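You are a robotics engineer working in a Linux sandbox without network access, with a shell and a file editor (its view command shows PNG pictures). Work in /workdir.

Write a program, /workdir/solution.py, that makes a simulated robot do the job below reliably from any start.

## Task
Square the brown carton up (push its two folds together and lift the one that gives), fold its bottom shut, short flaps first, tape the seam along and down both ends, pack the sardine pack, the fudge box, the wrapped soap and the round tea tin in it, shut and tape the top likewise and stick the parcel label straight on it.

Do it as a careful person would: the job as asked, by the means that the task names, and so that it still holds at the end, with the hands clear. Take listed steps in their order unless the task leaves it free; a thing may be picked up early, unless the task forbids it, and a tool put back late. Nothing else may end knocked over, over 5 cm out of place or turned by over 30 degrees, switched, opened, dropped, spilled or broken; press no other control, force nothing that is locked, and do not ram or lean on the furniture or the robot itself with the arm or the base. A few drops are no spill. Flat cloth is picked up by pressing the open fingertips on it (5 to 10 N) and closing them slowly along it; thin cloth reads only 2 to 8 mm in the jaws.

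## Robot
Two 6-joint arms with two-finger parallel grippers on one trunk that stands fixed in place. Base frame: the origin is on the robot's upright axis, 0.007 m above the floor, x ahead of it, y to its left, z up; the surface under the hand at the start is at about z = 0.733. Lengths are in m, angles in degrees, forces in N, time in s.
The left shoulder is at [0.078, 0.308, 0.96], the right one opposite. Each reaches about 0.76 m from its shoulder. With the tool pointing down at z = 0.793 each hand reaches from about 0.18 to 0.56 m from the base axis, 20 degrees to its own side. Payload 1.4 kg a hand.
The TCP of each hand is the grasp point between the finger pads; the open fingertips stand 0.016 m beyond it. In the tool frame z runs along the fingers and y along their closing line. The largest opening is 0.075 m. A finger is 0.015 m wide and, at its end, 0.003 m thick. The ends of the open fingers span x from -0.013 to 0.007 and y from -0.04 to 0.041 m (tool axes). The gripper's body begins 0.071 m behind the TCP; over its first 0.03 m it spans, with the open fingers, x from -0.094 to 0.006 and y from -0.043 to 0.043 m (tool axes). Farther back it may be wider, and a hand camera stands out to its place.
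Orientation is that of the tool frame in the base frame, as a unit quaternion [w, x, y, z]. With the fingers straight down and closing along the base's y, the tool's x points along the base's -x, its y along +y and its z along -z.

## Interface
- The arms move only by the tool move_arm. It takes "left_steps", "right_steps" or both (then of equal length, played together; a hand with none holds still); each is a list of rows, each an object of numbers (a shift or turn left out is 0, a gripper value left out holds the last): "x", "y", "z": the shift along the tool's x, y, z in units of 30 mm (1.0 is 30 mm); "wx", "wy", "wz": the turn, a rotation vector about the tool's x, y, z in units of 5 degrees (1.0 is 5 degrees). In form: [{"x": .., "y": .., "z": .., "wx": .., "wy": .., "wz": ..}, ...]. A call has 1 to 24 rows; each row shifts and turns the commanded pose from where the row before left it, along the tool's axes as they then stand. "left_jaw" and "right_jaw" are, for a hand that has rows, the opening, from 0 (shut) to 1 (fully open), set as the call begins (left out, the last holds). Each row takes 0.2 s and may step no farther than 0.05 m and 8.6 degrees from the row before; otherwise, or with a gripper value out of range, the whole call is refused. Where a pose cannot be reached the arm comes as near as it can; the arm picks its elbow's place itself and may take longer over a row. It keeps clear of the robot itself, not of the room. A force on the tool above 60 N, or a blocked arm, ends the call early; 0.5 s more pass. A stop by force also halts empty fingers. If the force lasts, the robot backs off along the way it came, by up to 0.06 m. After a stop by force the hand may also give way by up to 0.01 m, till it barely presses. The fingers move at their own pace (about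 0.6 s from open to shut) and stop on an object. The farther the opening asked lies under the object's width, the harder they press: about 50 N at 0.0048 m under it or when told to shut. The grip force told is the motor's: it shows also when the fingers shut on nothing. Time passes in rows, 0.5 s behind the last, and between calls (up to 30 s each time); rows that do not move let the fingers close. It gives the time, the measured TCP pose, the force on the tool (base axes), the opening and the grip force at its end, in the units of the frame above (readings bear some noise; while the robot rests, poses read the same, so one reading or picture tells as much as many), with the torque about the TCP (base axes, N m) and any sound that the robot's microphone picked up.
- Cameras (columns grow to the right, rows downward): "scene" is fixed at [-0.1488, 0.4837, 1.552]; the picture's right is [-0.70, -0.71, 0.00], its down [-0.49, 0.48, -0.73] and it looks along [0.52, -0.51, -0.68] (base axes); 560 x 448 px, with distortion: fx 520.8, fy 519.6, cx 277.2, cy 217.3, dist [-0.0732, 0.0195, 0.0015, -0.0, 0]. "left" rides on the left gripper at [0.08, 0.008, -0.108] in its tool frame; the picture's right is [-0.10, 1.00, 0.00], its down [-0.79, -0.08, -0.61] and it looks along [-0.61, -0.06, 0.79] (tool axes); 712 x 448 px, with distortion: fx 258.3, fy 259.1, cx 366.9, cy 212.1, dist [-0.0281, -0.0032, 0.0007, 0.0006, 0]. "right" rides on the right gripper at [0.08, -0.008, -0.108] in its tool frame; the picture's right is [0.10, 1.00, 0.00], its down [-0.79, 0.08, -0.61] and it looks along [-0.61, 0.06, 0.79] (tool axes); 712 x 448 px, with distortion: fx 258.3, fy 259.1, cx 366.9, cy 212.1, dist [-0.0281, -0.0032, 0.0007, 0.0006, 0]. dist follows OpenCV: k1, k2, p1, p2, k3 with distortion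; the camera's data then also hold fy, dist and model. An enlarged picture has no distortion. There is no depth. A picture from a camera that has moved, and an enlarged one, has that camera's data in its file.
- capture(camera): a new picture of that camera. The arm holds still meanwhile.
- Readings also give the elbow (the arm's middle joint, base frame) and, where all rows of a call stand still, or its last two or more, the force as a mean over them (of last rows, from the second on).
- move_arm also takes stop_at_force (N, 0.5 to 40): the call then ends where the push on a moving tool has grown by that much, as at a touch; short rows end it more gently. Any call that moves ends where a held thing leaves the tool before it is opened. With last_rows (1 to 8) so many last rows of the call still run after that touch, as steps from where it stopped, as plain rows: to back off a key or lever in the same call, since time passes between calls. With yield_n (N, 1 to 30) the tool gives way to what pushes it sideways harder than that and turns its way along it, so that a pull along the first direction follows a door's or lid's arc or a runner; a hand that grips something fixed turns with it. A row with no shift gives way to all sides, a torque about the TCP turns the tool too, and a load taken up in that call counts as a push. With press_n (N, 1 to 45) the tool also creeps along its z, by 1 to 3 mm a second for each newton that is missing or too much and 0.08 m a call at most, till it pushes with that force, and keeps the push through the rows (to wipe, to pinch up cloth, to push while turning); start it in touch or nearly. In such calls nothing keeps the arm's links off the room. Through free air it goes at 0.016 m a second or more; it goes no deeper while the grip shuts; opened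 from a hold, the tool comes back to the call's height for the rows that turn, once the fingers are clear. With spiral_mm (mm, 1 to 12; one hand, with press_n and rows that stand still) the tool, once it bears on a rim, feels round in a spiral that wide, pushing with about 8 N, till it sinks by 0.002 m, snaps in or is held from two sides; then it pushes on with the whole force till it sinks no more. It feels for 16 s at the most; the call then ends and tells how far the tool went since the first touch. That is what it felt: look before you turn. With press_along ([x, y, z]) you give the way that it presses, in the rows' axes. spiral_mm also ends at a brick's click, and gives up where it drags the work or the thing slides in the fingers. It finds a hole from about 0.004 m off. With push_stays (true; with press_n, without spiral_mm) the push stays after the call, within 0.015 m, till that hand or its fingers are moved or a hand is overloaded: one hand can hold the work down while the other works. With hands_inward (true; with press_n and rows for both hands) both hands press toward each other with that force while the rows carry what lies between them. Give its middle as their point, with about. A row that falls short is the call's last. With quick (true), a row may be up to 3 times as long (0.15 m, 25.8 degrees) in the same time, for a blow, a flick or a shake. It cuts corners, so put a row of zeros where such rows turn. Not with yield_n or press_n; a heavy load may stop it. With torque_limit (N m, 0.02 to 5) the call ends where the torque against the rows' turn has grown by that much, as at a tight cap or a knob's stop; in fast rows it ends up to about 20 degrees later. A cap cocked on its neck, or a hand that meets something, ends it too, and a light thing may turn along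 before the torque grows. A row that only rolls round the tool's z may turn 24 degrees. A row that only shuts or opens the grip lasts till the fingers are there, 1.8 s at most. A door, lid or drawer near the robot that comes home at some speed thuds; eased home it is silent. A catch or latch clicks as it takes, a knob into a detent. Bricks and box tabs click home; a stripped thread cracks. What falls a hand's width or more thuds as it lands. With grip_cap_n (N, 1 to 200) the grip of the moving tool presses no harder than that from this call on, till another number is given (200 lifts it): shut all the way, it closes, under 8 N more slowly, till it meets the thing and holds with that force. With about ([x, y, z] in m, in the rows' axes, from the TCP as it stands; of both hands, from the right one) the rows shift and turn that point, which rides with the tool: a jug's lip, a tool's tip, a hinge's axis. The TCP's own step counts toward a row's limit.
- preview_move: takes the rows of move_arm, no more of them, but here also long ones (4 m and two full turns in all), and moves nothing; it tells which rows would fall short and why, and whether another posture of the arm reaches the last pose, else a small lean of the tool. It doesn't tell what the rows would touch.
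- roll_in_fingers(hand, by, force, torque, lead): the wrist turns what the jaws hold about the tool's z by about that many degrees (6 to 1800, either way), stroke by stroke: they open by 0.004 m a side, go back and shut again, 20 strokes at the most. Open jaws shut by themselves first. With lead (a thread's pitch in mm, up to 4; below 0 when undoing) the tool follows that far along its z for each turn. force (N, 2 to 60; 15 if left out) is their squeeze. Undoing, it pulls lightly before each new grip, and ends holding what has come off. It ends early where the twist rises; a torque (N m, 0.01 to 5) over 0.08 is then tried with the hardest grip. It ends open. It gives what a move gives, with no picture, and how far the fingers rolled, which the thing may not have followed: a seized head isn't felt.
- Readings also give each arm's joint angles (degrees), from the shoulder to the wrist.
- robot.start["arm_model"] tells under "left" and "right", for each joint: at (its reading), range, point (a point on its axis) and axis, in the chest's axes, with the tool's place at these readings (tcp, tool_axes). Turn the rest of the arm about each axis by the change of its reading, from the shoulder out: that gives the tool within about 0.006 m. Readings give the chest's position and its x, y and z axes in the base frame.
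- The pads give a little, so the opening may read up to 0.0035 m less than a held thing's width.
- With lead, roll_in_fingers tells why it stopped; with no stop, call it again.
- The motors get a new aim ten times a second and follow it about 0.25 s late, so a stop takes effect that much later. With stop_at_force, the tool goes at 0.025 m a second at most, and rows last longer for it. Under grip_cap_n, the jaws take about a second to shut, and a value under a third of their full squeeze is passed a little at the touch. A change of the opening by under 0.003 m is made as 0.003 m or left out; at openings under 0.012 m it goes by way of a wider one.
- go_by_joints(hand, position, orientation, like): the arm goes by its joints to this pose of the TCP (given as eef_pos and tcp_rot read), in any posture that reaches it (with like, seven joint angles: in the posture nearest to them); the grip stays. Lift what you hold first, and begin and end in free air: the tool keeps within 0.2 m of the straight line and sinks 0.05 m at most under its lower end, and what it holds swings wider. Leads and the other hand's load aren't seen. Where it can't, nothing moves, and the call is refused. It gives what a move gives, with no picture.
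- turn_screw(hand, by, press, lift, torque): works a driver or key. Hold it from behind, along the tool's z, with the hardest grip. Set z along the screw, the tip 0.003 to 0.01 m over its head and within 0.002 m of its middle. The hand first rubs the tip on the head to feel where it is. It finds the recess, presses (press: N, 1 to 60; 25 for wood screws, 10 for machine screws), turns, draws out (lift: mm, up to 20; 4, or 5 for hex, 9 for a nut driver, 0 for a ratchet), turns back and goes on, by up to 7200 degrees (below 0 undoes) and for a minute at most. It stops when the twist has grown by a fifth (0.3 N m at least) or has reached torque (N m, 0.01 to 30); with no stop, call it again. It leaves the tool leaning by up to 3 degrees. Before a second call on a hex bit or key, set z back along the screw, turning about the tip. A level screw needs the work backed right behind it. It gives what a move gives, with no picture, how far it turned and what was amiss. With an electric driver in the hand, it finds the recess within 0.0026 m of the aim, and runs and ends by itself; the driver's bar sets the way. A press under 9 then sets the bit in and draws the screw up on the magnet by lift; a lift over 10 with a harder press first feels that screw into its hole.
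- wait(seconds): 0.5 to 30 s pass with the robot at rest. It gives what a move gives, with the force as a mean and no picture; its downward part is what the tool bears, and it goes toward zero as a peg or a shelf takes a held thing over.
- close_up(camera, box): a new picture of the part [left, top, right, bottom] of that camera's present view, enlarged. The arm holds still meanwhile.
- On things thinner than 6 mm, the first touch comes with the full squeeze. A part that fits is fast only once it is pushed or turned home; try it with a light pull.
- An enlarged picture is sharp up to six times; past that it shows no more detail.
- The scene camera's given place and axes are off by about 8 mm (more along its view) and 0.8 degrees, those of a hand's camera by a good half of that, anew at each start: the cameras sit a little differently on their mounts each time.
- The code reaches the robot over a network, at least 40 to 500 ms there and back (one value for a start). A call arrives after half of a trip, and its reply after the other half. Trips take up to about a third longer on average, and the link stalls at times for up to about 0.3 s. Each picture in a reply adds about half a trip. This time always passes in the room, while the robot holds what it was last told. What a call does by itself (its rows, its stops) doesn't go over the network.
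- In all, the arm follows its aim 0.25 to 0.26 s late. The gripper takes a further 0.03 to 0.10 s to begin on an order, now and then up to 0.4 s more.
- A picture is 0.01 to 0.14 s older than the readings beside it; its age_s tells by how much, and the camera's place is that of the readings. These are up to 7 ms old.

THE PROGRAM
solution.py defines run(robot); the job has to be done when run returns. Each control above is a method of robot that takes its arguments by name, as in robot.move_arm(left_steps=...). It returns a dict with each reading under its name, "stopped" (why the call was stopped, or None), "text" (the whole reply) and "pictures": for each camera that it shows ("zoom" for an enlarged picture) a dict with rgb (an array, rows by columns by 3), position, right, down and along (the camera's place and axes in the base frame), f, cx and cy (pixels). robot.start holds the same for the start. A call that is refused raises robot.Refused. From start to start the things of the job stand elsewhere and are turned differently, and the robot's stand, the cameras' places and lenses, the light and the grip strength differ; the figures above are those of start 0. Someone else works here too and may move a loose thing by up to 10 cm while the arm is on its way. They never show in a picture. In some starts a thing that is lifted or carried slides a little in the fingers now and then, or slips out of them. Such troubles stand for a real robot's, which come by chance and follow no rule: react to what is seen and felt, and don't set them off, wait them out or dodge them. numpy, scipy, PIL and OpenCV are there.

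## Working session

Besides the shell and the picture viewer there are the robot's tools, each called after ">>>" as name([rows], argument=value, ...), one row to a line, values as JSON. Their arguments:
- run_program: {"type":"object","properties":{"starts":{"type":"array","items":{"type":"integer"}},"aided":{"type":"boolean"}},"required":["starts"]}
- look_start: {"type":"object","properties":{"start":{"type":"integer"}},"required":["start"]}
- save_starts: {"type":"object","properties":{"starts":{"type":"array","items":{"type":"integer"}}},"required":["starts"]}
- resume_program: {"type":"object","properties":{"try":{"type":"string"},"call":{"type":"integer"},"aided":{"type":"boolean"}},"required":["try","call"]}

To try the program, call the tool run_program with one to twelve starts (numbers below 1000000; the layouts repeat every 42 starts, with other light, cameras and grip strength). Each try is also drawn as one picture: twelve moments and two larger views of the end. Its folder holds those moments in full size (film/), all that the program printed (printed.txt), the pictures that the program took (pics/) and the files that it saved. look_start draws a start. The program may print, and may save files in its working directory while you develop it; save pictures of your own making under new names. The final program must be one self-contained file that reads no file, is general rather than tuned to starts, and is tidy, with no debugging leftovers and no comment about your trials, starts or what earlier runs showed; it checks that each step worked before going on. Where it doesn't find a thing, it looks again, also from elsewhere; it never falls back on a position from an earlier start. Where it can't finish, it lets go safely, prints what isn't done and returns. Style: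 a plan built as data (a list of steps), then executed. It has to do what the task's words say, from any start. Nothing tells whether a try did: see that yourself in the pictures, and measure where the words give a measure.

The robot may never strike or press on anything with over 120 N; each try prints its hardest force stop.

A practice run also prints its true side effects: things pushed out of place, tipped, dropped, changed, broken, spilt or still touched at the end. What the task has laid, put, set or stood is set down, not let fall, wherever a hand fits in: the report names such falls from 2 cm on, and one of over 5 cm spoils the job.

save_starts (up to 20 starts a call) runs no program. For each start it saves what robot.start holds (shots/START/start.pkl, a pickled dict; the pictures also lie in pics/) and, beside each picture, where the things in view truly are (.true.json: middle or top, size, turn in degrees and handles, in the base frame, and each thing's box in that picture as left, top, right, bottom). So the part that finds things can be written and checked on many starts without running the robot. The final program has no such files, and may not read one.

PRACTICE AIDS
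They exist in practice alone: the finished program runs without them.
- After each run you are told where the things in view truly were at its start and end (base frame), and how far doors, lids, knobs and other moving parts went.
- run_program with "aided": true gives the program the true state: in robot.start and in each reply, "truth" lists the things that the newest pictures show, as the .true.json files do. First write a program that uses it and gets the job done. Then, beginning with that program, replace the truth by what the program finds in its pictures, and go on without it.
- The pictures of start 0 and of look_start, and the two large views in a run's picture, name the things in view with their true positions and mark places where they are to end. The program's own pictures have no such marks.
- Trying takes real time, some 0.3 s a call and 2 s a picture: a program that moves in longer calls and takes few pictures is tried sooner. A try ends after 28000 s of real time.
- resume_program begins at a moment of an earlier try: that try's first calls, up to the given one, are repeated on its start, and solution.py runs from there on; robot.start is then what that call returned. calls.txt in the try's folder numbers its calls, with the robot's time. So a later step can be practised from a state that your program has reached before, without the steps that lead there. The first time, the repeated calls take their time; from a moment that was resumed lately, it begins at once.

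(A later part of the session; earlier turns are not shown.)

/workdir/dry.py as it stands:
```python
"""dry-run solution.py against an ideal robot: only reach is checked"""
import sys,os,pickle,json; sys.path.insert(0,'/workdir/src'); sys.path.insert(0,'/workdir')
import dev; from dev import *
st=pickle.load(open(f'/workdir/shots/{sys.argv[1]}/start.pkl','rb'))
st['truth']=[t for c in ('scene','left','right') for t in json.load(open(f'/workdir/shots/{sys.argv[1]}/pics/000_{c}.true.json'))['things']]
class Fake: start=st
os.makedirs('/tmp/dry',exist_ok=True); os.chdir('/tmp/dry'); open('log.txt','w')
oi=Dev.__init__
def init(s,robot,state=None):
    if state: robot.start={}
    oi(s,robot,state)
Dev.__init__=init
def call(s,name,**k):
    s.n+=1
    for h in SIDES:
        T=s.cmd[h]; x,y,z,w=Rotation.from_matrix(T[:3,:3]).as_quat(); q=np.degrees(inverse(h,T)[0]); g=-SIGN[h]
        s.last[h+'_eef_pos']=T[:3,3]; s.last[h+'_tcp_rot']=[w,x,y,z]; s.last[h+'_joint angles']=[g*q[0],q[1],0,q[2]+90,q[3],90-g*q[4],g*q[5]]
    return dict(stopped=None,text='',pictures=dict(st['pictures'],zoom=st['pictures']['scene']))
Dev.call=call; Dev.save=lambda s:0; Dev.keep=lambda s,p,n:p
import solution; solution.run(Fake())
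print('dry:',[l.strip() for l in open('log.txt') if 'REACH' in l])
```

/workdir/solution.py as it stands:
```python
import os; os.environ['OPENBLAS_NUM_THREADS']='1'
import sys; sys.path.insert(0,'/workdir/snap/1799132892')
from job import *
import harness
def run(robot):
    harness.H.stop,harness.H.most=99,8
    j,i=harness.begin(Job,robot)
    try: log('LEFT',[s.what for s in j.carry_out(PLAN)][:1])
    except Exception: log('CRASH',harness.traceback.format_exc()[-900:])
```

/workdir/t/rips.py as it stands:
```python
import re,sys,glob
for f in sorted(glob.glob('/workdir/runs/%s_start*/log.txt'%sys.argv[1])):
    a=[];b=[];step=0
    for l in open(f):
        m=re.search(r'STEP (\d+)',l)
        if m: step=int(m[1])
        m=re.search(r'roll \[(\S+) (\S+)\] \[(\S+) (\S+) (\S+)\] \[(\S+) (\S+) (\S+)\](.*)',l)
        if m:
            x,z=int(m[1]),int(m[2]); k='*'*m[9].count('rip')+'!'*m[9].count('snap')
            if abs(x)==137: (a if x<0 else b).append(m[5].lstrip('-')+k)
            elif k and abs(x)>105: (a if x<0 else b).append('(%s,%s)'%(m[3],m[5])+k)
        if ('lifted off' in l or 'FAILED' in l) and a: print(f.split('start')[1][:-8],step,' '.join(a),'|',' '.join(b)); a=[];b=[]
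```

```bash
cd /workdir; python3 build.py && grep -n "#" solution.py | grep -v '"""' | head -60; grep -n "truth\|open(\|pickle\|print(" solution.py | head -20; ls runs | wc -l; du -sh runs; cd t; python3 mosaic.py 131 57 102 71 89 98 101 114 152 90 120 103 2>&1 | tail -2
```

```text
twice: set() set() unused: []
/workdir/solution.py 3030 lines
17:# ---------------------------------------------------------------- geometry
106:# A box, or with more than four sides a cylinder round its z axis.
126:# ---------------------------------------------------------------- the robot's build
132:# Joint vectors are in radians: base yaw, three pitches, wrist yaw, roll; all right-handed,
133:# and zero with the upper arm upright and the rest pointing ahead.
268:# ---------------------------------------------------------------- seeing
270:# Hue, its tolerance, and the least and the greatest saturation, in log colour ratios against the picture's grey.
519:# ---------------------------------------------------------------- the things' shapes
521:# A thing's form is the list of values that its shape takes besides its pose.
524:# The carton's frame rides on its front wall: origin in the middle of the squared carton, x along the seam,
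525:# z towards its top. Its form is the corner's angle and those of its eight flaps, inward from straight.
532:# Colour, usual half sizes and number of sides.
536:# The tape gun's frame: origin in the roller, x away from the handle, y towards the roll.
538:# It lies on either side, or stands on its roll and blade, its roll and handle, or its roller and handle: turns about its x and z.
541:# The label's frame: x from its free end towards the feeder's back. Its form is the angle by which it droops beyond the free end.
650:# ---------------------------------------------------------------- driving the robot
655:# The whole trim holds that of each arm, and then the scene camera's nudge.
660:# What a hand carries, in the tool frame: balls that cover it, its weight and where that acts, and the point that it works with;
661:# then its name, the thing itself, and the tool's pose in its level frame.
889:# ---------------------------------------------------------------- planning moves
891:# One moment of a move: a pose for each candidate, the jaws' opening, the solids to keep off,
892:# those that the fingertips may touch, balls that cover what is held, and the other arm's joints.
896:# A hand's tips, the corners of its body and its camera.
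1099:# ---------------------------------------------------------------- finding the things
1236:# ---------------------------------------------------------------- keeping track of the things, picking and placing
1416:# ---------------------------------------------------------------- picking and placing the goods
1420:# Where the jaws take the gun's handle, in the gun's frame.
1423:# A thing to be moved: the grips that will do and the level frames where it may end, each with their costs;
1424:# the height to come down from; and the solids that hem the hand in there, which has to be put up with.
1596:# ---------------------------------------------------------------- forming the carton
1598:# The corners of the shut fingers' tip, and the ways in which the fingers' edges run from them.
1602:# Where a leaning hand's body would come down on the edge of the flap between its fingers.
1605:# The corner's angle in the flat carton, when the newly opened one is let go, and from where it springs back to square.
1608:# Where both arms reach all round the flat carton, and how far from there they still do: x, y and the heading of its length.
1611:# The flat carton's half sizes, and its middle in its level frame.
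1614:# The same for the standing carton, whose best heading depends on the work.
2017:# ---------------------------------------------------------------- folding the flaps shut
2019:# What it usually takes at a fingertip to fold a flap, and the most that is tried.
2022:# A long flap keeps the short ones down when it is half shut. Two that are no more than ajar can be pressed shut with one open hand.
2025:# The middle of the fingers' slanting backs, in the tool frame.
2248:            # A bent flap clings to the jaws, which would drag the carton along as they leave.
2276:# ---------------------------------------------------------------- moving the carton between both hands
2280:# Held at this point of its short walls, the carton swings open end up and hangs aslant. It needs this height to swing.
2393:# ---------------------------------------------------------------- handling the tape gun
2395:# A way to move the gun: tool poses on it, its width there, the squeeze, the height to carry it at,
2396:# the stance in which to let it go and the one that it ends in.
2547:# ---------------------------------------------------------------- taping
2549:# The roller's way: along the seam and above it, the gun's backward lean, and the push along the seam and upward.
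2550:# It goes lightly round the edges, where a push would make it jump.
2559:# The tape is heard to pay out once for each such length. The roller goes by these, since sounds close together are heard as one.
2562:# The way's stretches: from which row to which, and how often the tape is heard if it sticks all along: one way, and to and fro.
2567:# The left hand holds first on both long flaps, then beside the seam; steeply and with both pads, else it slides or digs in.
2568:# The jaws' opening; and the choices for the far fingertip's place along and across the seam, and the hand's heading, tilt and roll.
2689:# ---------------------------------------------------------------- packing
2691:# How high the floor inside the carton lies. Where the goods go, in their order: how far towards an end, and how far away from the robot.
2694:# The tint that the card gives to the light in there.
2784:# ---------------------------------------------------------------- the label
2786:# Where the fingertips take the label, in its frame.
2906:# ---------------------------------------------------------------- the plan
2908:# A step also counts as failed if things lie so oddly that a reckoning has no answer.
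1822:    def break_open(self, carton, attempt):
1964:                self.break_open(self.carton, attempt)
2920:            print(f"  And {failure}.")
2987:                print(f"Could not {step.what}: {failure}.")
3030:    print("Not done: " + "; ".join(step.what for step in left) + "." if left else "The parcel is packed, taped and labelled.")
311
9.9G	runs
```

```bash
cd /workdir; cat t/mosaic.py; ls -la v/*.png | tail -5; cd t; python3 rips.py 131 | cut -c1-200 | head -30
```

```text
from dry import *
from job import *
I=[]; S=330
for n in sys.argv[2:]:
    R=f'{sys.argv[1]}_start{n}'; ck=sorted(glob.glob(f'/workdir/runs/{R}/ck*.pkl'))[0]; j=from_ck(Job,ck[14:])
    v,u=np.mgrid[:int(1.2*S),:int(1.9*S)]; P=np.stack([1.1-v/S,.7-u/S,0*u+j.table],-1).reshape(-1,3); A=np.zeros((len(P),3)); W=np.zeros(len(P))+1e-9
    for f in sorted(glob.glob(f'/workdir/runs/{R}/shot???.pkl'))[:int(os.environ.get('N',60))] if (os:=__import__('os')) else 0:
        d=pickle.load(open(f,'rb')); r=j.reply=d['last']; p=d['pic']
        cam=min(SIDES,key=lambda s:np.linalg.norm(np.array(r[s+'_eef_pos'])-p['position'])); cam=cam if np.linalg.norm(np.array(r[cam+'_eef_pos'])-p['position'])<.2 else 'scene'
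        V=j.view(j.snapshot(cam,p)); L=apply(inv(V.eye),P); uv=V.project(P,V.eye); h,w=V.rgb.shape[:2]
        ok=(L[:,2]>.05)&(np.abs(L[:,:2]).max(1)<1.6*L[:,2])&(uv[:,0]>0)&(uv[:,0]<w-1)&(uv[:,1]>0)&(uv[:,1]<h-1); k=uv[ok].astype(int)
        wt=(V.clear[k[:,1],k[:,0]]>.5)*(1 if int(f[-7:-4])<int(ck[-8:-4]) else .02)*(-unit(P[ok]-V.eye[:3,3])[:,2])**10; A[ok]+=wt[:,None]*V.rgb[k[:,1],k[:,0]]; W[ok]+=wt
    img=np.clip(1.3*A/W[:,None],0,255).reshape(*u.shape,3).astype(np.uint8); px=lambda P:(np.c_[.7-P[:,1],1.1-P[:,0]]*S).astype(np.int32)
    cv2.polylines(img,[px(j.free)],True,(255,0,0),1)
    for s in j.solids(): cv2.polylines(img,[cv2.convexHull(px(corners([s])))],True,(0,255,0),1)
    for k in SIDES: cv2.circle(img,tuple(int(a) for a in px(SHOULDER[k][None])[0]),6,(255,255,0),2)
    I.append(text(img,n))
sheet(I,2)
-rw-r--r-- 1 agent agent 3769632 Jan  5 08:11 v/a.png
-rw-r--r-- 1 agent agent   35247 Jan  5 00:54 v/b.png
-rw-r--r-- 1 agent agent 2959495 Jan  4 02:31 v/scenes_a.png
-rw-r--r-- 1 agent agent 3101113 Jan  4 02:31 v/scenes_b.png
101 10 65 41* 36 14* 26* 44* 62 63 49 27* 14* 16 (-109,17)* (-98,8)* (-110,8)* (-111,8)* | (108,10)* 15* 30* 47* 65
101 22 65* 51*! 33* 15* 14 (-102,9)* (-110,9)* (-114,8)* | (110,9)* 13* 30* 46* 65*!
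102 10 68 49* 28* 16* 14 (-130,4)* (-101,9)* (-113,8)* | (109,9)* 14* 32* 49* 65
102 22 64* 53*! 35* 13* 13 (-133,3)* (-101,8)* (-110,8)* | (109,10)* 15* 31* 49* 66*!
103 10 65 54 34* 16* 26* 44* 64 64 47 30* 13* 13 (-104,9)* | (109,11)* 16* 30* 47* 63
103 22 67* 53*! 31* 15* 13 (-100,9)* (-111,8)* | (109,12)* 12* 31* 51**! 63*
114 10 63 53 29* 13* 25* 43* 63 63 45 26* 12* 12 (-102,8)* | (112,9)* 14* 32* 47* 65
114 22 63* 53 32**! 17* 15 (-105,9)* (-112,8)* | (111,11)* 14* 35** 46* 65*!
120 10 64 53 34* 14* 27 45* 62 62 45 32* 9* 12 (-103,12)* (-109,12)* (-112,11)* | (108,12)* 13* 30* 47* 68
120 22 66* 48**! 32* 14* 13 (-101,11)* (-111,10)* | (109,11)* 13* 30* 48* 65*!
152 10 67 50* 29* 12* 12 (-105,10)* | (110,12)* 15* 31* 47* 64
152 22 64** 50*! 33* 15* 16 (-115,13)* | (108,11)* 12* 31* 51* 65*!
57 10 64 53* 32* 13* 12 (-108,10)* (-100,7)* (-111,5)* | (108,14)* 11* 31* 52* 67
57 22 65* 52* 33*! 16* 13 (-111,14)* (-101,11)* (-112,10)* | (109,14)* 13* 29* 48* 63*!
71 10 65 51* 33 17* 25* 45* 63 64 50 30* 14* 17 (-99,13)* (-110,8)* | (110,10)* 13* 30 47* 65 50 28* 12* 12 28* 45* 62
71 22 66* 48**! 32* 13* 16 (-97,10)* (-111,9)* (-112,8)* | (109,8)* 16* 32* 49* 66*!
89 10 67 51* 33* 14* 13 (-106,10)* | (110,11)* 14* 29* 47* 65
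89 22 66* 48**! 32* 14* 15 (-117,13)* | (108,10)* 14* 33* 50* 67*!
90 10 65 52* 32* 11* 12 (-117,24)* (-96,6)* (-112,6)* (-115,5)* | (110,11)* 12* 35* 47* 65
90 22 64* 54 34*! 12* 13 (-102,8)* (-111,8)* (-111,8)* | (110,11)* 13* 30* 47* 65*! (139,-65)*
98 10 65 48* 33 9* 25* 44* 61 63 50 32* 12* 12 (-104,9)* (-109,8)* | (109,11)* 15* 33* 46* 63
98 22 65* 48**! 31* 15* 15 (-108,13)* (-100,10)* (-112,9)* | (109,11)* 12* 29* 47* 63*!
```

```bash
cd /workdir; cp solution.py snap/built_132.py; for n in 102 71 89 114 152 90 120 103 101; do rm -rf runs/131_start$n/pics runs/131_start$n/o*.jpg; done; ls runs/131_start102 | head -20; ls runs/131_start102/film; find . -type f | wc -l; sed -n 2900,3030p solution.py
```

```text
calls.txt
ck0046.pkl
ck0076.pkl
ck0208.pkl
ck0304.pkl
ck0349.pkl
ck0396.pkl
ck0402.pkl
ck0438.pkl
ck0525.pkl
ck0558.pkl
ck0697.pkl
ck0736.pkl
ck0777.pkl
ck0853.pkl
ck0903.pkl
ck0978.pkl
ck1023.pkl
ck1029.pkl
ck1073.pkl
00_0s.png
01_301s.png
02_653s.png
03_968s.png
04_1228s.png
05_1334s.png
06_1643s.png
07_1775s.png
08_1984s.png
09_2049s.png
10_2268s.png
11_2531s.png
14636
        seen = refit("label", views, wanted, self.blockers("carton", "label"), lift=0.002, tilt=1.0, form=[1])
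        far, turned = gap(seen.thing.pose, wanted.pose)
        if seen.score < SEEN or far > 0.03 or turned > 7:
            raise Failed("the label does not lie straight on the carton")


# ---------------------------------------------------------------- the plan

# A step also counts as failed if things lie so oddly that a reckoning has no answer.
MISHAPS = Failed, ArithmeticError, LookupError, TypeError, ValueError


class Job(Labeller):
    """Carries out the steps, and gets over mishaps."""

    def carefully(self, action, *arguments):
        """Do something that may fail without ending the job."""
        try:
            action(*arguments)
        except MISHAPS as failure:
            print(f"  And {failure}.")

    def set_down(self):
        """If the hands carry the carton, lower it onto the table."""
        carriers = [side for side in SIDES if self.load[side].weight and not self.load[side].name]
        if carriers:
            landed = resting(self.carton, self.table)
            down, self.things["carton"] = landed.pose @ inv(self.carton.pose), landed
            self.load.update({side: Load() for side in carriers})
            self.move({side: down @ self.hand(side) for side in carriers}, 0.04, push=self.push)

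    def draw_back(self, side):
        """Let go of all but what the hand is meant to carry, and raise it a little."""
        load = self.load[side] = self.load[side]._replace(point=TIP)
        if load.name in SQUEEZE and self.opening(side) < 0.012:
            fallen = stances(load.name, self.table)[0]._replace(form=load.thing.form)
            self.things[load.name] = fallen._replace(pose=ground(self.hand(side) @ load.thing.pose, 0) @ fallen.pose)
            self.load[side] = Load()
        self.ease(side)
        if not load.name and 0.001 < self.opening(side) < 0.07:
            self.grip(side, max(0.04, self.opening(side) + 0.015))
        self.move({side: self.drawn_back(side, self.hand(side), 0.05)}, 0.08)

    def recover(self):
        """After a mishap: free both hands, take them away, and see how the carton stands and where a fallen gun lies."""
        self.mishaps.append({side: self.arms[side].forward(self.aim[side]) for side in SIDES})
        self.carefully(self.wait, 2)
        fallen = self.load["right"].weight and self.load["right"].name in ("tape gun", None) and self.opening("right") < 0.012
        self.carefully(self.set_down)
        for side in sorted(SIDES, key=lambda side: not self.load[side].name):
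            self.carefully(self.draw_back, side)
        if self.home:
            for side in SIDES + SIDES[:1]:
                self.carefully(self.step_back, side)
            self.carefully(self.find_carton)
        if fallen:
            self.carefully(self.find_gun)

    def put_away(self, side):
        """Set down what the hand still holds."""
        load = self.load[side]
        if load.name == "tape gun":
            self.return_gun(0)
        elif load.name == "label":
            self.lay_label(0)
        elif load.name:
            self.check_held(side)
            load = self.load[side]
            good = load.thing._replace(pose=ground(self.hand(side), self.table) @ load.grip @ load.thing.pose)
            self.put(side, self.setting_down(load.name, good))
        self.step_back(side)

    def carry_out(self, plan):
        """Gives the steps that could not be done."""
        n, failures = 0, [0] * len(plan)
        while n < len(plan) and max(failures) < TRIES:
            step = plan[n]
            try:
                self.review()
                for side in SIDES:
                    if self.load[side].name in GOODS:
                        self.put_away(side)
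                step.action(self, failures[n], *step.arguments)
                if failures[n]:
                    self.wariness, self.mishaps = 0.0, []
                n += 1
            except MISHAPS as failure:
                print(f"Could not {step.what}: {failure}.")
                failures[n] += 1
                self.recover()
                n -= step.back * (failures[n] < TRIES)
        for side in SIDES if self.home else ():
            self.carefully(self.put_away, side)
        return plan[n:]


# A step is passed over if its result holds already. When it fails, the work goes on so many steps further back.
Step = namedtuple("Step", "what action arguments back", defaults=((), 0))
TRIES = 6

PLAN = [
    Step("find the things", Job.calibrate),
    Step("lay the tape gun clear of the flat carton", Job.clear_fold),
    Step("lay the flat carton handy", Job.lay_handy),
    Step("open the carton and stand it up", Job.open_up, back=2),
    Step("square the carton", Job.square, back=1),
    Step("crease the short bottom flaps", Job.crease_short, ["bottom"]),
    Step("set the carton handy for folding", Job.set_for_folding, ["bottom"], back=1),
    Step("fold the short bottom flaps", Job.fold_short, ["bottom"], back=2),
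    Step("fold the long bottom flaps", Job.fold_long, ["bottom"], back=2),
    Step("set the carton handy for taping", Job.set_for_taping, ["bottom"], back=1),
    Step("tape the bottom", Job.tape, ["bottom"], back=1),
    Step("put the tape gun back", Job.return_gun),
    Step("turn the carton over", Job.turn_over),
    *[Step(f"pack the {name}", Job.pack, [name]) for name in GOODS],
    Step("set the carton handy for folding", Job.set_for_folding, ["top"]),
    Step("crease the short top flaps", Job.crease_short, ["top"], back=1),
    Step("fold the short top flaps", Job.fold_short, ["top"], back=2),
    Step("fold the long top flaps", Job.fold_long, ["top"], back=3),
    Step("set the carton handy for taping", Job.set_for_taping, ["top"], back=1),
    Step("tape the top", Job.tape, ["top"], back=1),
    Step("put the tape gun back", Job.return_gun),
    Step("take the label", Job.take_label),
    Step("lay the label on the carton", Job.lay_label, back=1),
    Step("press the label down", Job.press_label),
]


def run(robot):
    left = Job(robot).carry_out(PLAN)
    print("Not done: " + "; ".join(step.what for step in left) + "." if left else "The parcel is packed, taped and labelled.")
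```

```bash
cd /workdir; wc -l solution.py; head -20 solution.py; cmp solution.py snap/built_132.py && echo same
```

```text
3030 solution.py
"""Forms a carton, tapes its bottom, packs four goods in it, shuts and tapes its top, and labels it.

Things are found by fitting their outlines to the pictures. Each move is chosen among many candidates, by reach and clearance.
The job is PLAN, at the end of this file: a list of steps, each of which checks its result and is tried again if it fails.
"""
import itertools
import math
from collections import namedtuple

import cv2
import numpy as np
from scipy.optimize import least_squares
from scipy.spatial import KDTree
from scipy.spatial.transform import Rotation


# ---------------------------------------------------------------- geometry

X, Y, Z = np.eye(3)

same
```

>>> run_program(starts=[200,201,202,203,204,205,206,207,208,209,210,211], aided=false)

```text
start 200: the program ran to its end; ended at 2011 s after 1580 calls; force stops 0; side effects: none; picture: runs/132_start200/film.png
truly, at the start (base frame, m): brown carton middle [0.437, -0.087, 0.742], turned -64.0 degrees; sardine pack middle [0.354, 0.382, 0.753], turned -172.0 degrees; brown carton inside top [0.396, -0.107, 0.829], turned -64.0 degrees; fudge box middle [0.357, 0.172, 0.758], turned 83.0 degrees; wrapped soap middle [0.444, 0.322, 0.755], turned -172.0 degrees; round tea tin middle [0.449, 0.174, 0.759], turned 78.0 degrees; parcel label middle [0.556, 0.163, 0.815], turned -99.0 degrees; brown carton left bottom flap middle [0.34, -0.095, 0.749], turned to 0.0 degrees (shut 90.0, open 0.0); brown carton front bottom flap middle [0.352, -0.128, 0.742], turned to 0.0 degrees (shut 90.0, open 0.0); brown carton left wall middle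 [0.422, -0.056, 0.749], turned to 2.0 degrees (shut 90.0, open 0.0); brown carton back bottom flap middle [0.425, -0.281, 0.752], turned to 0.0 degrees (shut 90.0, open 0.0); brown carton left top flap middle [0.503, -0.017, 0.749], turned to 0.0 degrees (shut 90.0, open 0.0); brown carton front top flap middle [0.521, -0.047, 0.742], turned to 0.0 degrees (shut 90.0, open 0.0); brown carton back wall middle [0.51, -0.241, 0.752], turned to 178.0 degrees (shut 90.0, open 0.0); label feeder middle [0.582, 0.159, 0.778], turned -99.0 degrees; brown carton right bottom flap middle [0.444, -0.311, 0.745], turned to -0.0 degrees (shut 90.0, open 0.0)
truly, at the end (base frame, m): brown carton middle [0.504, -0.133, 0.793], turned -51.0 degrees; parcel label middle [0.437, -0.192, 0.845], turned -141.0 degrees; brown carton back top flap middle [0.404, -0.216, 0.843], turned to 90.2 degrees (shut 90.0, open 0.0); brown carton back wall middle [0.37, -0.244, 0.793], turned to 90.0 degrees (shut 90.0, open 0.0); brown carton right top flap middle [0.487, -0.249, 0.84], turned to 89.9 degrees (shut 90.0, open 0.0); brown carton left top flap middle [0.387, -0.128, 0.84], turned to 89.9 degrees (shut 90.0, open 0.0); brown carton left wall middle [0.36, -0.094, 0.793], turned to 90.0 degrees (shut 90.0, open 0.0); brown carton right wall middle [0.515, -0.283, 0.793], turned to 90.0 degrees (shut 90.0, open 0.0); brown carton front top flap middle [0.471, -0.161, 0.843], turned to 90.2 degrees (shut 90.0, open 0.0); label feeder middle [0.582, 0.159, 0.778], turned -99.0 degrees
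truly, parts that move: brown carton left bottom flap turns from 90 (shut) to 0 (open) degrees: 0 at the start, -2.3 to 138.5 on the way, 89.7 at the end; brown carton front bottom flap turns from 90 (shut) to 0 (open) degrees: 0 at the start, -0.6 to 90.3 on the way, 90 at the end; brown carton left wall turns from 90 (shut) to 0 (open) degrees: 2 at the start, 2 to 135 on the way, 90 at the end; brown carton back bottom flap turns from 90 (shut) to 0 (open) degrees: 0 at the start, -9.6 to 90.3 on the way, 90 at the end; brown carton left top flap turns from 90 (shut) to 0 (open) degrees: 0 at the start, -1.4 to 122.3 on the way, 89.9 at the end; brown carton front top flap turns from 90 (shut) to 0 (open) degrees: 0 at the start, -2.6 to 90.3 on the way, 90.2 at the end; brown carton back wall turns from 90 (shut) to 0 (open) degrees: 178 at the start, 45 to 178 on the way, 90 at the end; brown carton right bottom flap turns from 90 (shut) to 0 (open) degrees: -0 at the start, -0.1 to 130.4 on the way, 89.7 at the end
Could not tape the bottom: the tape did not stick all along.
The parcel is packed, taped and labelled.

start 201: the program ran to its end; ended at 1949 s after 1457 calls; force stops 0; side effects: none; picture: runs/132_start201/film.png
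truly, at the start (base frame, m): brown carton middle [0.464, -0.326, 0.737], turned -82.0 degrees; sardine pack middle [0.342, 0.171, 0.749], turned 75.0 degrees; brown carton inside top [0.42, -0.332, 0.824], turned -82.0 degrees; fudge box middle [0.335, -0.073, 0.754], turned -28.0 degrees; wrapped soap middle [0.459, 0.112, 0.749], turned -116.0 degrees; round tea tin middle [0.522, -0.128, 0.754], turned 52.0 degrees; parcel label middle [0.613, 0.0, 0.81], turned -88.0 degrees; brown carton left bottom flap middle [0.37, -0.304, 0.744], turned to 0.0 degrees (shut 90.0, open 0.0); brown carton front bottom flap middle [0.371, -0.339, 0.737], turned to 0.0 degrees (shut 90.0, open 0.0); brown carton left wall middle [0.459, -0.291, 0.744], turned to 2.0 degrees (shut 90.0, open 0.0); brown carton back bottom flap middle [0.395, -0.507, 0.747], turned to 0.0 degrees (shut 90.0, open 0.0); brown carton left top flap middle [0.548, -0.279, 0.744], turned to 0.0 degrees (shut 90.0, open 0.0); brown carton front top flap middle [0.557, -0.313, 0.737], turned to 0.0 degrees (shut 90.0, open 0.0); brown carton back wall middle [0.488, -0.494, 0.747], turned to 178.0 degrees (shut 90.0, open 0.0); brown carton back top flap middle [0.581, -0.481, 0.747], turned to 0.0 degrees (shut 90.0, open 0.0)
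truly, at the end (base frame, m): brown carton middle [0.486, -0.146, 0.788], turned -50.0 degrees; parcel label middle [0.421, -0.202, 0.84], turned -140.0 degrees; brown carton back top flap middle [0.387, -0.23, 0.838], turned to 90.2 degrees (shut 90.0, open 0.0); brown carton back wall middle [0.354, -0.258, 0.788], turned to 90.2 degrees (shut 90.0, open 0.0); brown carton right top flap middle [0.471, -0.262, 0.834], turned to 90.0 degrees (shut 90.0, open 0.0); brown carton left top flap middle [0.369, -0.142, 0.834], turned to 90.0 degrees (shut 90.0, open 0.0); brown carton right wall middle [0.498, -0.295, 0.788], turned to 89.8 degrees (shut 90.0, open 0.0); brown carton front top flap middle [0.453, -0.174, 0.838], turned to 90.2 degrees (shut 90.0, open 0.0); brown carton left wall middle [0.341, -0.109, 0.788], turned to 89.8 degrees (shut 90.0, open 0.0); label feeder middle [0.639, 0.0, 0.773], turned -88.0 degrees; blue tape gun middle [0.51, -0.699, 0.764], turned 15.0 degrees
truly, parts that move: brown carton left bottom flap turns from 90 (shut) to 0 (open) degrees: 0 at the start, -3.2 to 132.6 on the way, 89.7 at the end; brown carton front bottom flap turns from 90 (shut) to 0 (open) degrees: 0 at the start, 0 to 90.3 on the way, 90 at the end; brown carton left wall turns from 90 (shut) to 0 (open) degrees: 2 at the start, 2 to 135 on the way, 89.8 at the end; brown carton back bottom flap turns from 90 (shut) to 0 (open) degrees: 0 at the start, -8.7 to 90.3 on the way, 90 at the end; brown carton left top flap turns from 90 (shut) to 0 (open) degrees: 0 at the start, -1.6 to 122 on the way, 90 at the end; brown carton front top flap turns from 90 (shut) to 0 (open) degrees: 0 at the start, -4.5 to 90.3 on the way, 90.2 at the end; brown carton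 back wall turns from 90 (shut) to 0 (open) degrees: 178 at the start, 45 to 178 on the way, 90.2 at the end; brown carton back top flap turns from 90 (shut) to 0 (open) degrees: 0 at the start, -0.9 to 90.3 on the way, 90.2 at the end
Could not put the tape gun back: the right hand lacks reach or room.
The parcel is packed, taped and labelled.

start 202: the program ran to its end; ended at 1990 s after 1363 calls; force stops 0; side effects: none; picture: runs/132_start202/film.png
truly, at the start (base frame, m): brown carton middle [0.386, -0.246, 0.735], turned -85.0 degrees; sardine pack middle [0.399, 0.148, 0.746], turned 164.0 degrees; brown carton inside top [0.341, -0.251, 0.821], turned -85.0 degrees; fudge box middle [0.328, -0.046, 0.752], turned -28.0 degrees; wrapped soap middle [0.546, -0.05, 0.747], turned -95.0 degrees; round tea tin middle [0.452, -0.055, 0.751], turned -116.0 degrees; parcel label middle [0.633, -0.065, 0.808], turned -112.0 degrees; brown carton back wall middle [0.402, -0.416, 0.744], turned to 178.0 degrees (shut 90.0, open 0.0); brown carton back bottom flap middle [0.308, -0.424, 0.744], turned to 0.0 degrees (shut 90.0, open 0.0); brown carton left wall middle [0.382, -0.211, 0.742], turned to 2.0 degrees (shut 90.0, open 0.0); brown carton front bottom flap middle [0.292, -0.255, 0.735], turned to 0.0 degrees (shut 90.0, open 0.0); brown carton left bottom flap middle [0.293, -0.22, 0.742], turned to 0.0 degrees (shut 90.0, open 0.0); brown carton back top flap middle [0.495, -0.407, 0.744], turned to 0.0 degrees (shut 90.0, open 0.0); brown carton front top flap middle [0.479, -0.237, 0.735], turned to 0.0 degrees (shut 90.0, open 0.0); brown carton right bottom flap middle [0.316, -0.459, 0.738], turned to -0.0 degrees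 (shut 90.0, open 0.0); brown carton left top flap middle [0.472, -0.203, 0.742], turned to 0.0 degrees (shut 90.0, open 0.0)
truly, at the end (base frame, m): brown carton middle [0.481, -0.146, 0.785], turned -48.0 degrees; parcel label middle [0.417, -0.204, 0.838], turned -137.0 degrees; brown carton back top flap middle [0.384, -0.234, 0.836], turned to 90.2 degrees (shut 90.0, open 0.0); brown carton back wall middle [0.352, -0.263, 0.785], turned to 90.1 degrees (shut 90.0, open 0.0); brown carton right top flap middle [0.469, -0.263, 0.832], turned to 89.9 degrees (shut 90.0, open 0.0); brown carton left top flap middle [0.363, -0.146, 0.832], turned to 89.9 degrees (shut 90.0, open 0.0); brown carton left wall middle [0.334, -0.114, 0.785], turned to 89.9 degrees (shut 90.0, open 0.0); brown carton back bottom flap middle [0.384, -0.234, 0.735], turned to 90.0 degrees (shut 90.0, open 0.0); brown carton right wall middle [0.498, -0.295, 0.785], turned to 89.9 degrees (shut 90.0, open 0.0); brown carton front top flap middle [0.449, -0.175, 0.836], turned to 90.2 degrees (shut 90.0, open 0.0); blue tape gun middle [0.369, -0.647, 0.762], turned 19.0 degrees; label feeder middle [0.657, -0.075, 0.77], turned -112.0 degrees
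truly, parts that move: brown carton back wall turns from 90 (shut) to 0 (open) degrees: 178 at the start, 45 to 178 on the way, 90.1 at the end; brown carton back bottom flap turns from 90 (shut) to 0 (open) degrees: 0 at the start, -17 to 90.3 on the way, 90 at the end; brown carton left wall turns from 90 (shut) to 0 (open) degrees: 2 at the start, 2 to 135 on the way, 89.9 at the end; brown carton front bottom flap turns from 90 (shut) to 0 (open) degrees: 0 at the start, -2.3 to 90.3 on the way, 90 at the end; brown carton left bottom flap turns from 90 (shut) to 0 (open) degrees: 0 at the start, -0.6 to 136.1 on the way, 89.7 at the end; brown carton back top flap turns from 90 (shut) to 0 (open) degrees: 0 at the start, -0.4 to 90.3 on the way, 90.2 at the end; brown carton front top flap turns from 90 (shut) to 0 (open) degrees: 0 at the start, -1.5 to 90.3 on the way, 90.2 at the end; brown carton right bottom flap turns from 90 (shut) to 0 (open) degrees: -0 at the start, -1.8 to 140 on the way, 89.7 at the end
Could not pack the wrapped soap: stopped in row 4 (left hand): the held thing left the tool; the commanded pose is now the measured one.
The parcel is packed, taped and labelled.

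start 203: the program ran to its end; ended at 2335 s after 1527 calls; force stops 0; side effects: gift fudge broken; picture: runs/132_start203/film.png
truly, at the start (base frame, m): brown carton middle [0.473, -0.244, 0.752], turned -99.0 degrees; sardine pack middle [0.438, 0.149, 0.763], turned -29.0 degrees; brown carton inside top [0.429, -0.238, 0.838], turned -99.0 degrees; fudge box middle [0.612, 0.124, 0.767], turned -19.0 degrees; wrapped soap middle [0.528, -0.022, 0.764], turned -83.0 degrees; round tea tin middle [0.437, -0.005, 0.768], turned -5.0 degrees; parcel label middle [0.636, -0.006, 0.825], turned -99.0 degrees; brown carton front bottom flap middle [0.38, -0.23, 0.752], turned to 0.0 degrees (shut 90.0, open 0.0); brown carton left bottom flap middle [0.389, -0.196, 0.758], turned to 0.0 degrees (shut 90.0, open 0.0); brown carton back bottom flap middle [0.355, -0.398, 0.761], turned to 0.0 degrees (shut 90.0, open 0.0); brown carton left wall middle [0.478, -0.21, 0.758], turned to 2.0 degrees (shut 90.0, open 0.0); brown carton back wall middle [0.447, -0.412, 0.761], turned to 178.0 degrees (shut 90.0, open 0.0); brown carton left top flap middle [0.567, -0.223, 0.758], turned to 0.0 degrees (shut 90.0, open 0.0); brown carton front top flap middle [0.566, -0.259, 0.752], turned to 0.0 degrees (shut 90.0, open 0.0); brown carton back top flap middle [0.54, -0.427, 0.761], turned to 0.0 degrees (shut 90.0, open 0.0)
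truly, at the end (base frame, m): brown carton middle [0.541, -0.146, 0.802], turned -54.0 degrees; parcel label middle [0.478, -0.211, 0.855], turned -144.0 degrees; brown carton back top flap middle [0.435, -0.222, 0.853], turned to 90.2 degrees (shut 90.0, open 0.0); brown carton back wall middle [0.4, -0.247, 0.802], turned to 90.2 degrees (shut 90.0, open 0.0); brown carton right top flap middle [0.516, -0.26, 0.849], turned to 89.9 degrees (shut 90.0, open 0.0); brown carton left wall middle [0.399, -0.097, 0.802], turned to 89.8 degrees (shut 90.0, open 0.0); brown carton left top flap middle [0.425, -0.132, 0.849], turned to 89.9 degrees (shut 90.0, open 0.0); brown carton right wall middle [0.542, -0.295, 0.802], turned to 89.8 degrees (shut 90.0, open 0.0); brown carton front top flap middle [0.506, -0.171, 0.853], turned to 90.2 degrees (shut 90.0, open 0.0); brown carton left bottom flap middle [0.425, -0.132, 0.755], turned to 89.7 degrees (shut 90.0, open 0.0); label feeder middle [0.661, -0.01, 0.787], turned -99.0 degrees; blue tape gun middle [0.422, -0.692, 0.779], turned 9.0 degrees
truly, parts that move: brown carton front bottom flap turns from 90 (shut) to 0 (open) degrees: 0 at the start, -1 to 90.3 on the way, 90 at the end; brown carton left bottom flap turns from 90 (shut) to 0 (open) degrees: 0 at the start, -6 to 139 on the way, 89.7 at the end; brown carton back bottom flap turns from 90 (shut) to 0 (open) degrees: 0 at the start, -9 to 90.3 on the way, 90 at the end; brown carton left wall turns from 90 (shut) to 0 (open) degrees: 2 at the start, 2 to 132.9 on the way, 89.8 at the end; brown carton back wall turns from 90 (shut) to 0 (open) degrees: 178 at the start, 47.1 to 178 on the way, 90.2 at the end; brown carton left top flap turns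 from 90 (shut) to 0 (open) degrees: 0 at the start, -6.1 to 120.9 on the way, 89.9 at the end; brown carton front top flap turns from 90 (shut) to 0 (open) degrees: 0 at the start, -0.6 to 90.3 on the way, 90.2 at the end; brown carton back top flap turns from 90 (shut) to 0 (open) degrees: 0 at the start, -0.2 to 90.3 on the way, 90.2 at the end
Could not pack the fudge box: the right hand was held up.
Could not pack the tea tin: the right hand lacks reach or room.
The parcel is packed, taped and labelled.

start 204: the program ran to its end; ended at 1999 s after 1369 calls; force stops 0; side effects: none; picture: runs/132_start204/film.png
truly, at the start (base frame, m): brown carton middle [0.463, -0.101, 0.745], turned -67.0 degrees; sardine pack middle [0.35, 0.304, 0.756], turned 52.0 degrees; brown carton inside top [0.422, -0.118, 0.832], turned -67.0 degrees; fudge box middle [0.472, 0.352, 0.76], turned 176.0 degrees; wrapped soap middle [0.475, 0.152, 0.757], turned 65.0 degrees; round tea tin middle [0.341, 0.137, 0.763], turned 114.0 degrees; parcel label middle [0.566, 0.201, 0.819], turned -88.0 degrees; brown carton left bottom flap middle [0.366, -0.104, 0.752], turned to 0.0 degrees (shut 90.0, open 0.0); brown carton front bottom flap middle [0.376, -0.137, 0.745], turned to 0.0 degrees (shut 90.0, open 0.0); brown carton left wall middle [0.449, -0.068, 0.752], turned to 2.0 degrees (shut 90.0, open 0.0); label feeder middle [0.592, 0.202, 0.781], turned -88.0 degrees; brown carton back bottom flap middle [0.443, -0.294, 0.755], turned to 0.0 degrees (shut 90.0, open 0.0); brown carton left top flap middle [0.532, -0.033, 0.752], turned to 0.0 degrees (shut 90.0, open 0.0); brown carton front top flap middle [0.549, -0.064, 0.745], turned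 to 0.0 degrees (shut 90.0, open 0.0); brown carton back wall middle [0.529, -0.257, 0.755], turned to 178.0 degrees (shut 90.0, open 0.0); brown carton right bottom flap middle [0.46, -0.325, 0.748], turned to -0.0 degrees (shut 90.0, open 0.0)
truly, at the end (base frame, m): brown carton middle [0.498, -0.132, 0.796], turned -51.0 degrees; parcel label middle [0.434, -0.188, 0.848], turned -141.0 degrees; brown carton back top flap middle [0.398, -0.216, 0.846], turned to 90.2 degrees (shut 90.0, open 0.0); brown carton back wall middle [0.365, -0.244, 0.796], turned to 90.6 degrees (shut 90.0, open 0.0); brown carton right top flap middle [0.481, -0.249, 0.843], turned to 89.9 degrees (shut 90.0, open 0.0); brown carton left top flap middle [0.382, -0.127, 0.843], turned to 89.9 degrees (shut 90.0, open 0.0); brown carton left wall middle [0.354, -0.094, 0.796], turned to 89.4 degrees (shut 90.0, open 0.0); brown carton front top flap middle [0.465, -0.16, 0.846], turned to 90.2 degrees (shut 90.0, open 0.0); brown carton right wall middle [0.509, -0.282, 0.796], turned to 89.4 degrees (shut 90.0, open 0.0); brown carton back bottom flap middle [0.398, -0.216, 0.745], turned to 90.0 degrees (shut 90.0, open 0.0); label feeder middle [0.592, 0.202, 0.781], turned -88.0 degrees; blue tape gun middle [0.548, -0.569, 0.772], turned 23.0 degrees
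truly, parts that move: brown carton left bottom flap turns from 90 (shut) to 0 (open) degrees: 0 at the start, -1.6 to 136.2 on the way, 89.7 at the end; brown carton front bottom flap turns from 90 (shut) to 0 (open) degrees: 0 at the start, 0 to 90.3 on the way, 90 at the end; brown carton left wall turns from 90 (shut) to 0 (open) degrees: 2 at the start, 2 to 135 on the way, 89.4 at the end; brown carton back bottom flap turns from 90 (shut) to 0 (open) degrees: 0 at the start, -18.1 to 90.3 on the way, 90 at the end; brown carton left top flap turns from 90 (shut) to 0 (open) degrees: 0 at the start, 0 to 122.5 on the way, 89.9 at the end; brown carton front top flap turns from 90 (shut) to 0 (open) degrees: 0 at the start, -2.1 to 90.3 on the way, 90.2 at the end; brown carton back wall turns from 90 (shut) to 0 (open) degrees: 178 at the start, 45 to 178 on the way, 90.6 at the end; brown carton right bottom flap turns from 90 (shut) to 0 (open) degrees: -0 at the start, -2.1 to 132.4 on the way, 89.7 at the end
The parcel is packed, taped and labelled.

start 205: the program ran to its end; ended at 2038 s after 1327 calls; force stops 0; side effects: none; picture: runs/132_start205/film.png
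truly, at the start (base frame, m): brown carton middle [0.477, -0.037, 0.741], turned -80.0 degrees; sardine pack middle [0.277, 0.313, 0.753], turned 109.0 degrees; brown carton inside top [0.433, -0.045, 0.828], turned -80.0 degrees; fudge box middle [0.342, 0.185, 0.757], turned -109.0 degrees; wrapped soap middle [0.425, 0.346, 0.754], turned 44.0 degrees; round tea tin middle [0.459, 0.14, 0.761], turned -101.0 degrees; parcel label middle [0.571, 0.28, 0.815], turned -52.0 degrees; brown carton left bottom flap middle [0.382, -0.018, 0.748], turned to 0.0 degrees (shut 90.0, open 0.0); brown carton front bottom flap middle [0.385, -0.054, 0.741], turned to 0.0 degrees (shut 90.0, open 0.0); brown carton left wall middle [0.471, -0.002, 0.748], turned to 2.0 degrees (shut 90.0, open 0.0); brown carton back bottom flap middle [0.415, -0.221, 0.751], turned to 0.0 degrees (shut 90.0, open 0.0); brown carton back wall middle [0.507, -0.204, 0.751], turned to 178.0 degrees (shut 90.0, open 0.0); brown carton left top flap middle [0.559, 0.014, 0.748], turned to 0.0 degrees (shut 90.0, open 0.0); brown carton front top flap middle [0.569, -0.02, 0.741], turned to 0.0 degrees (shut 90.0, open 0.0); brown carton back top flap middle [0.6, -0.187, 0.751], turned to 0.0 degrees (shut 90.0, open 0.0)
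truly, at the end (base frame, m): brown carton middle [0.513, -0.144, 0.792], turned -52.0 degrees; parcel label middle [0.449, -0.21, 0.845], turned -142.0 degrees; brown carton back top flap middle [0.413, -0.227, 0.842], turned to 90.2 degrees (shut 90.0, open 0.0); brown carton back wall middle [0.379, -0.254, 0.792], turned to 91.2 degrees (shut 90.0, open 0.0); brown carton right top flap middle [0.495, -0.261, 0.839], turned to 90.0 degrees (shut 90.0, open 0.0); brown carton left wall middle [0.371, -0.103, 0.792], turned to 88.8 degrees (shut 90.0, open 0.0); brown carton left top flap middle [0.398, -0.137, 0.839], turned to 90.0 degrees (shut 90.0, open 0.0); brown carton right wall middle [0.522, -0.295, 0.792], turned to 88.8 degrees (shut 90.0, open 0.0); brown carton front top flap middle [0.48, -0.171, 0.842], turned to 90.2 degrees (shut 90.0, open 0.0); blue tape gun middle [0.51, -0.478, 0.769], turned 29.0 degrees
truly, parts that move: brown carton left bottom flap turns from 90 (shut) to 0 (open) degrees: 0 at the start, -1.3 to 131.2 on the way, 89.7 at the end; brown carton front bottom flap turns from 90 (shut) to 0 (open) degrees: 0 at the start, -2 to 90.3 on the way, 90 at the end; brown carton left wall turns from 90 (shut) to 0 (open) degrees: 2 at the start, 2 to 135 on the way, 88.8 at the end; brown carton back bottom flap turns from 90 (shut) to 0 (open) degrees: 0 at the start, -17.4 to 90.3 on the way, 90 at the end; brown carton back wall turns from 90 (shut) to 0 (open) degrees: 178 at the start, 45 to 178 on the way, 91.2 at the end; brown carton left top flap turns from 90 (shut) to 0 (open) degrees: 0 at the start, -0.6 to 122.2 on the way, 90 at the end; brown carton front top flap turns from 90 (shut) to 0 (open) degrees: 0 at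 the start, -1.4 to 90.3 on the way, 90.2 at the end; brown carton back top flap turns from 90 (shut) to 0 (open) degrees: 0 at the start, -0.4 to 90.3 on the way, 90.2 at the end
The parcel is packed, taped and labelled.

start 206: the program ran to its end; ended at 1883 s after 1387 calls; force stops 0; side effects: none; picture: runs/132_start206/film.png
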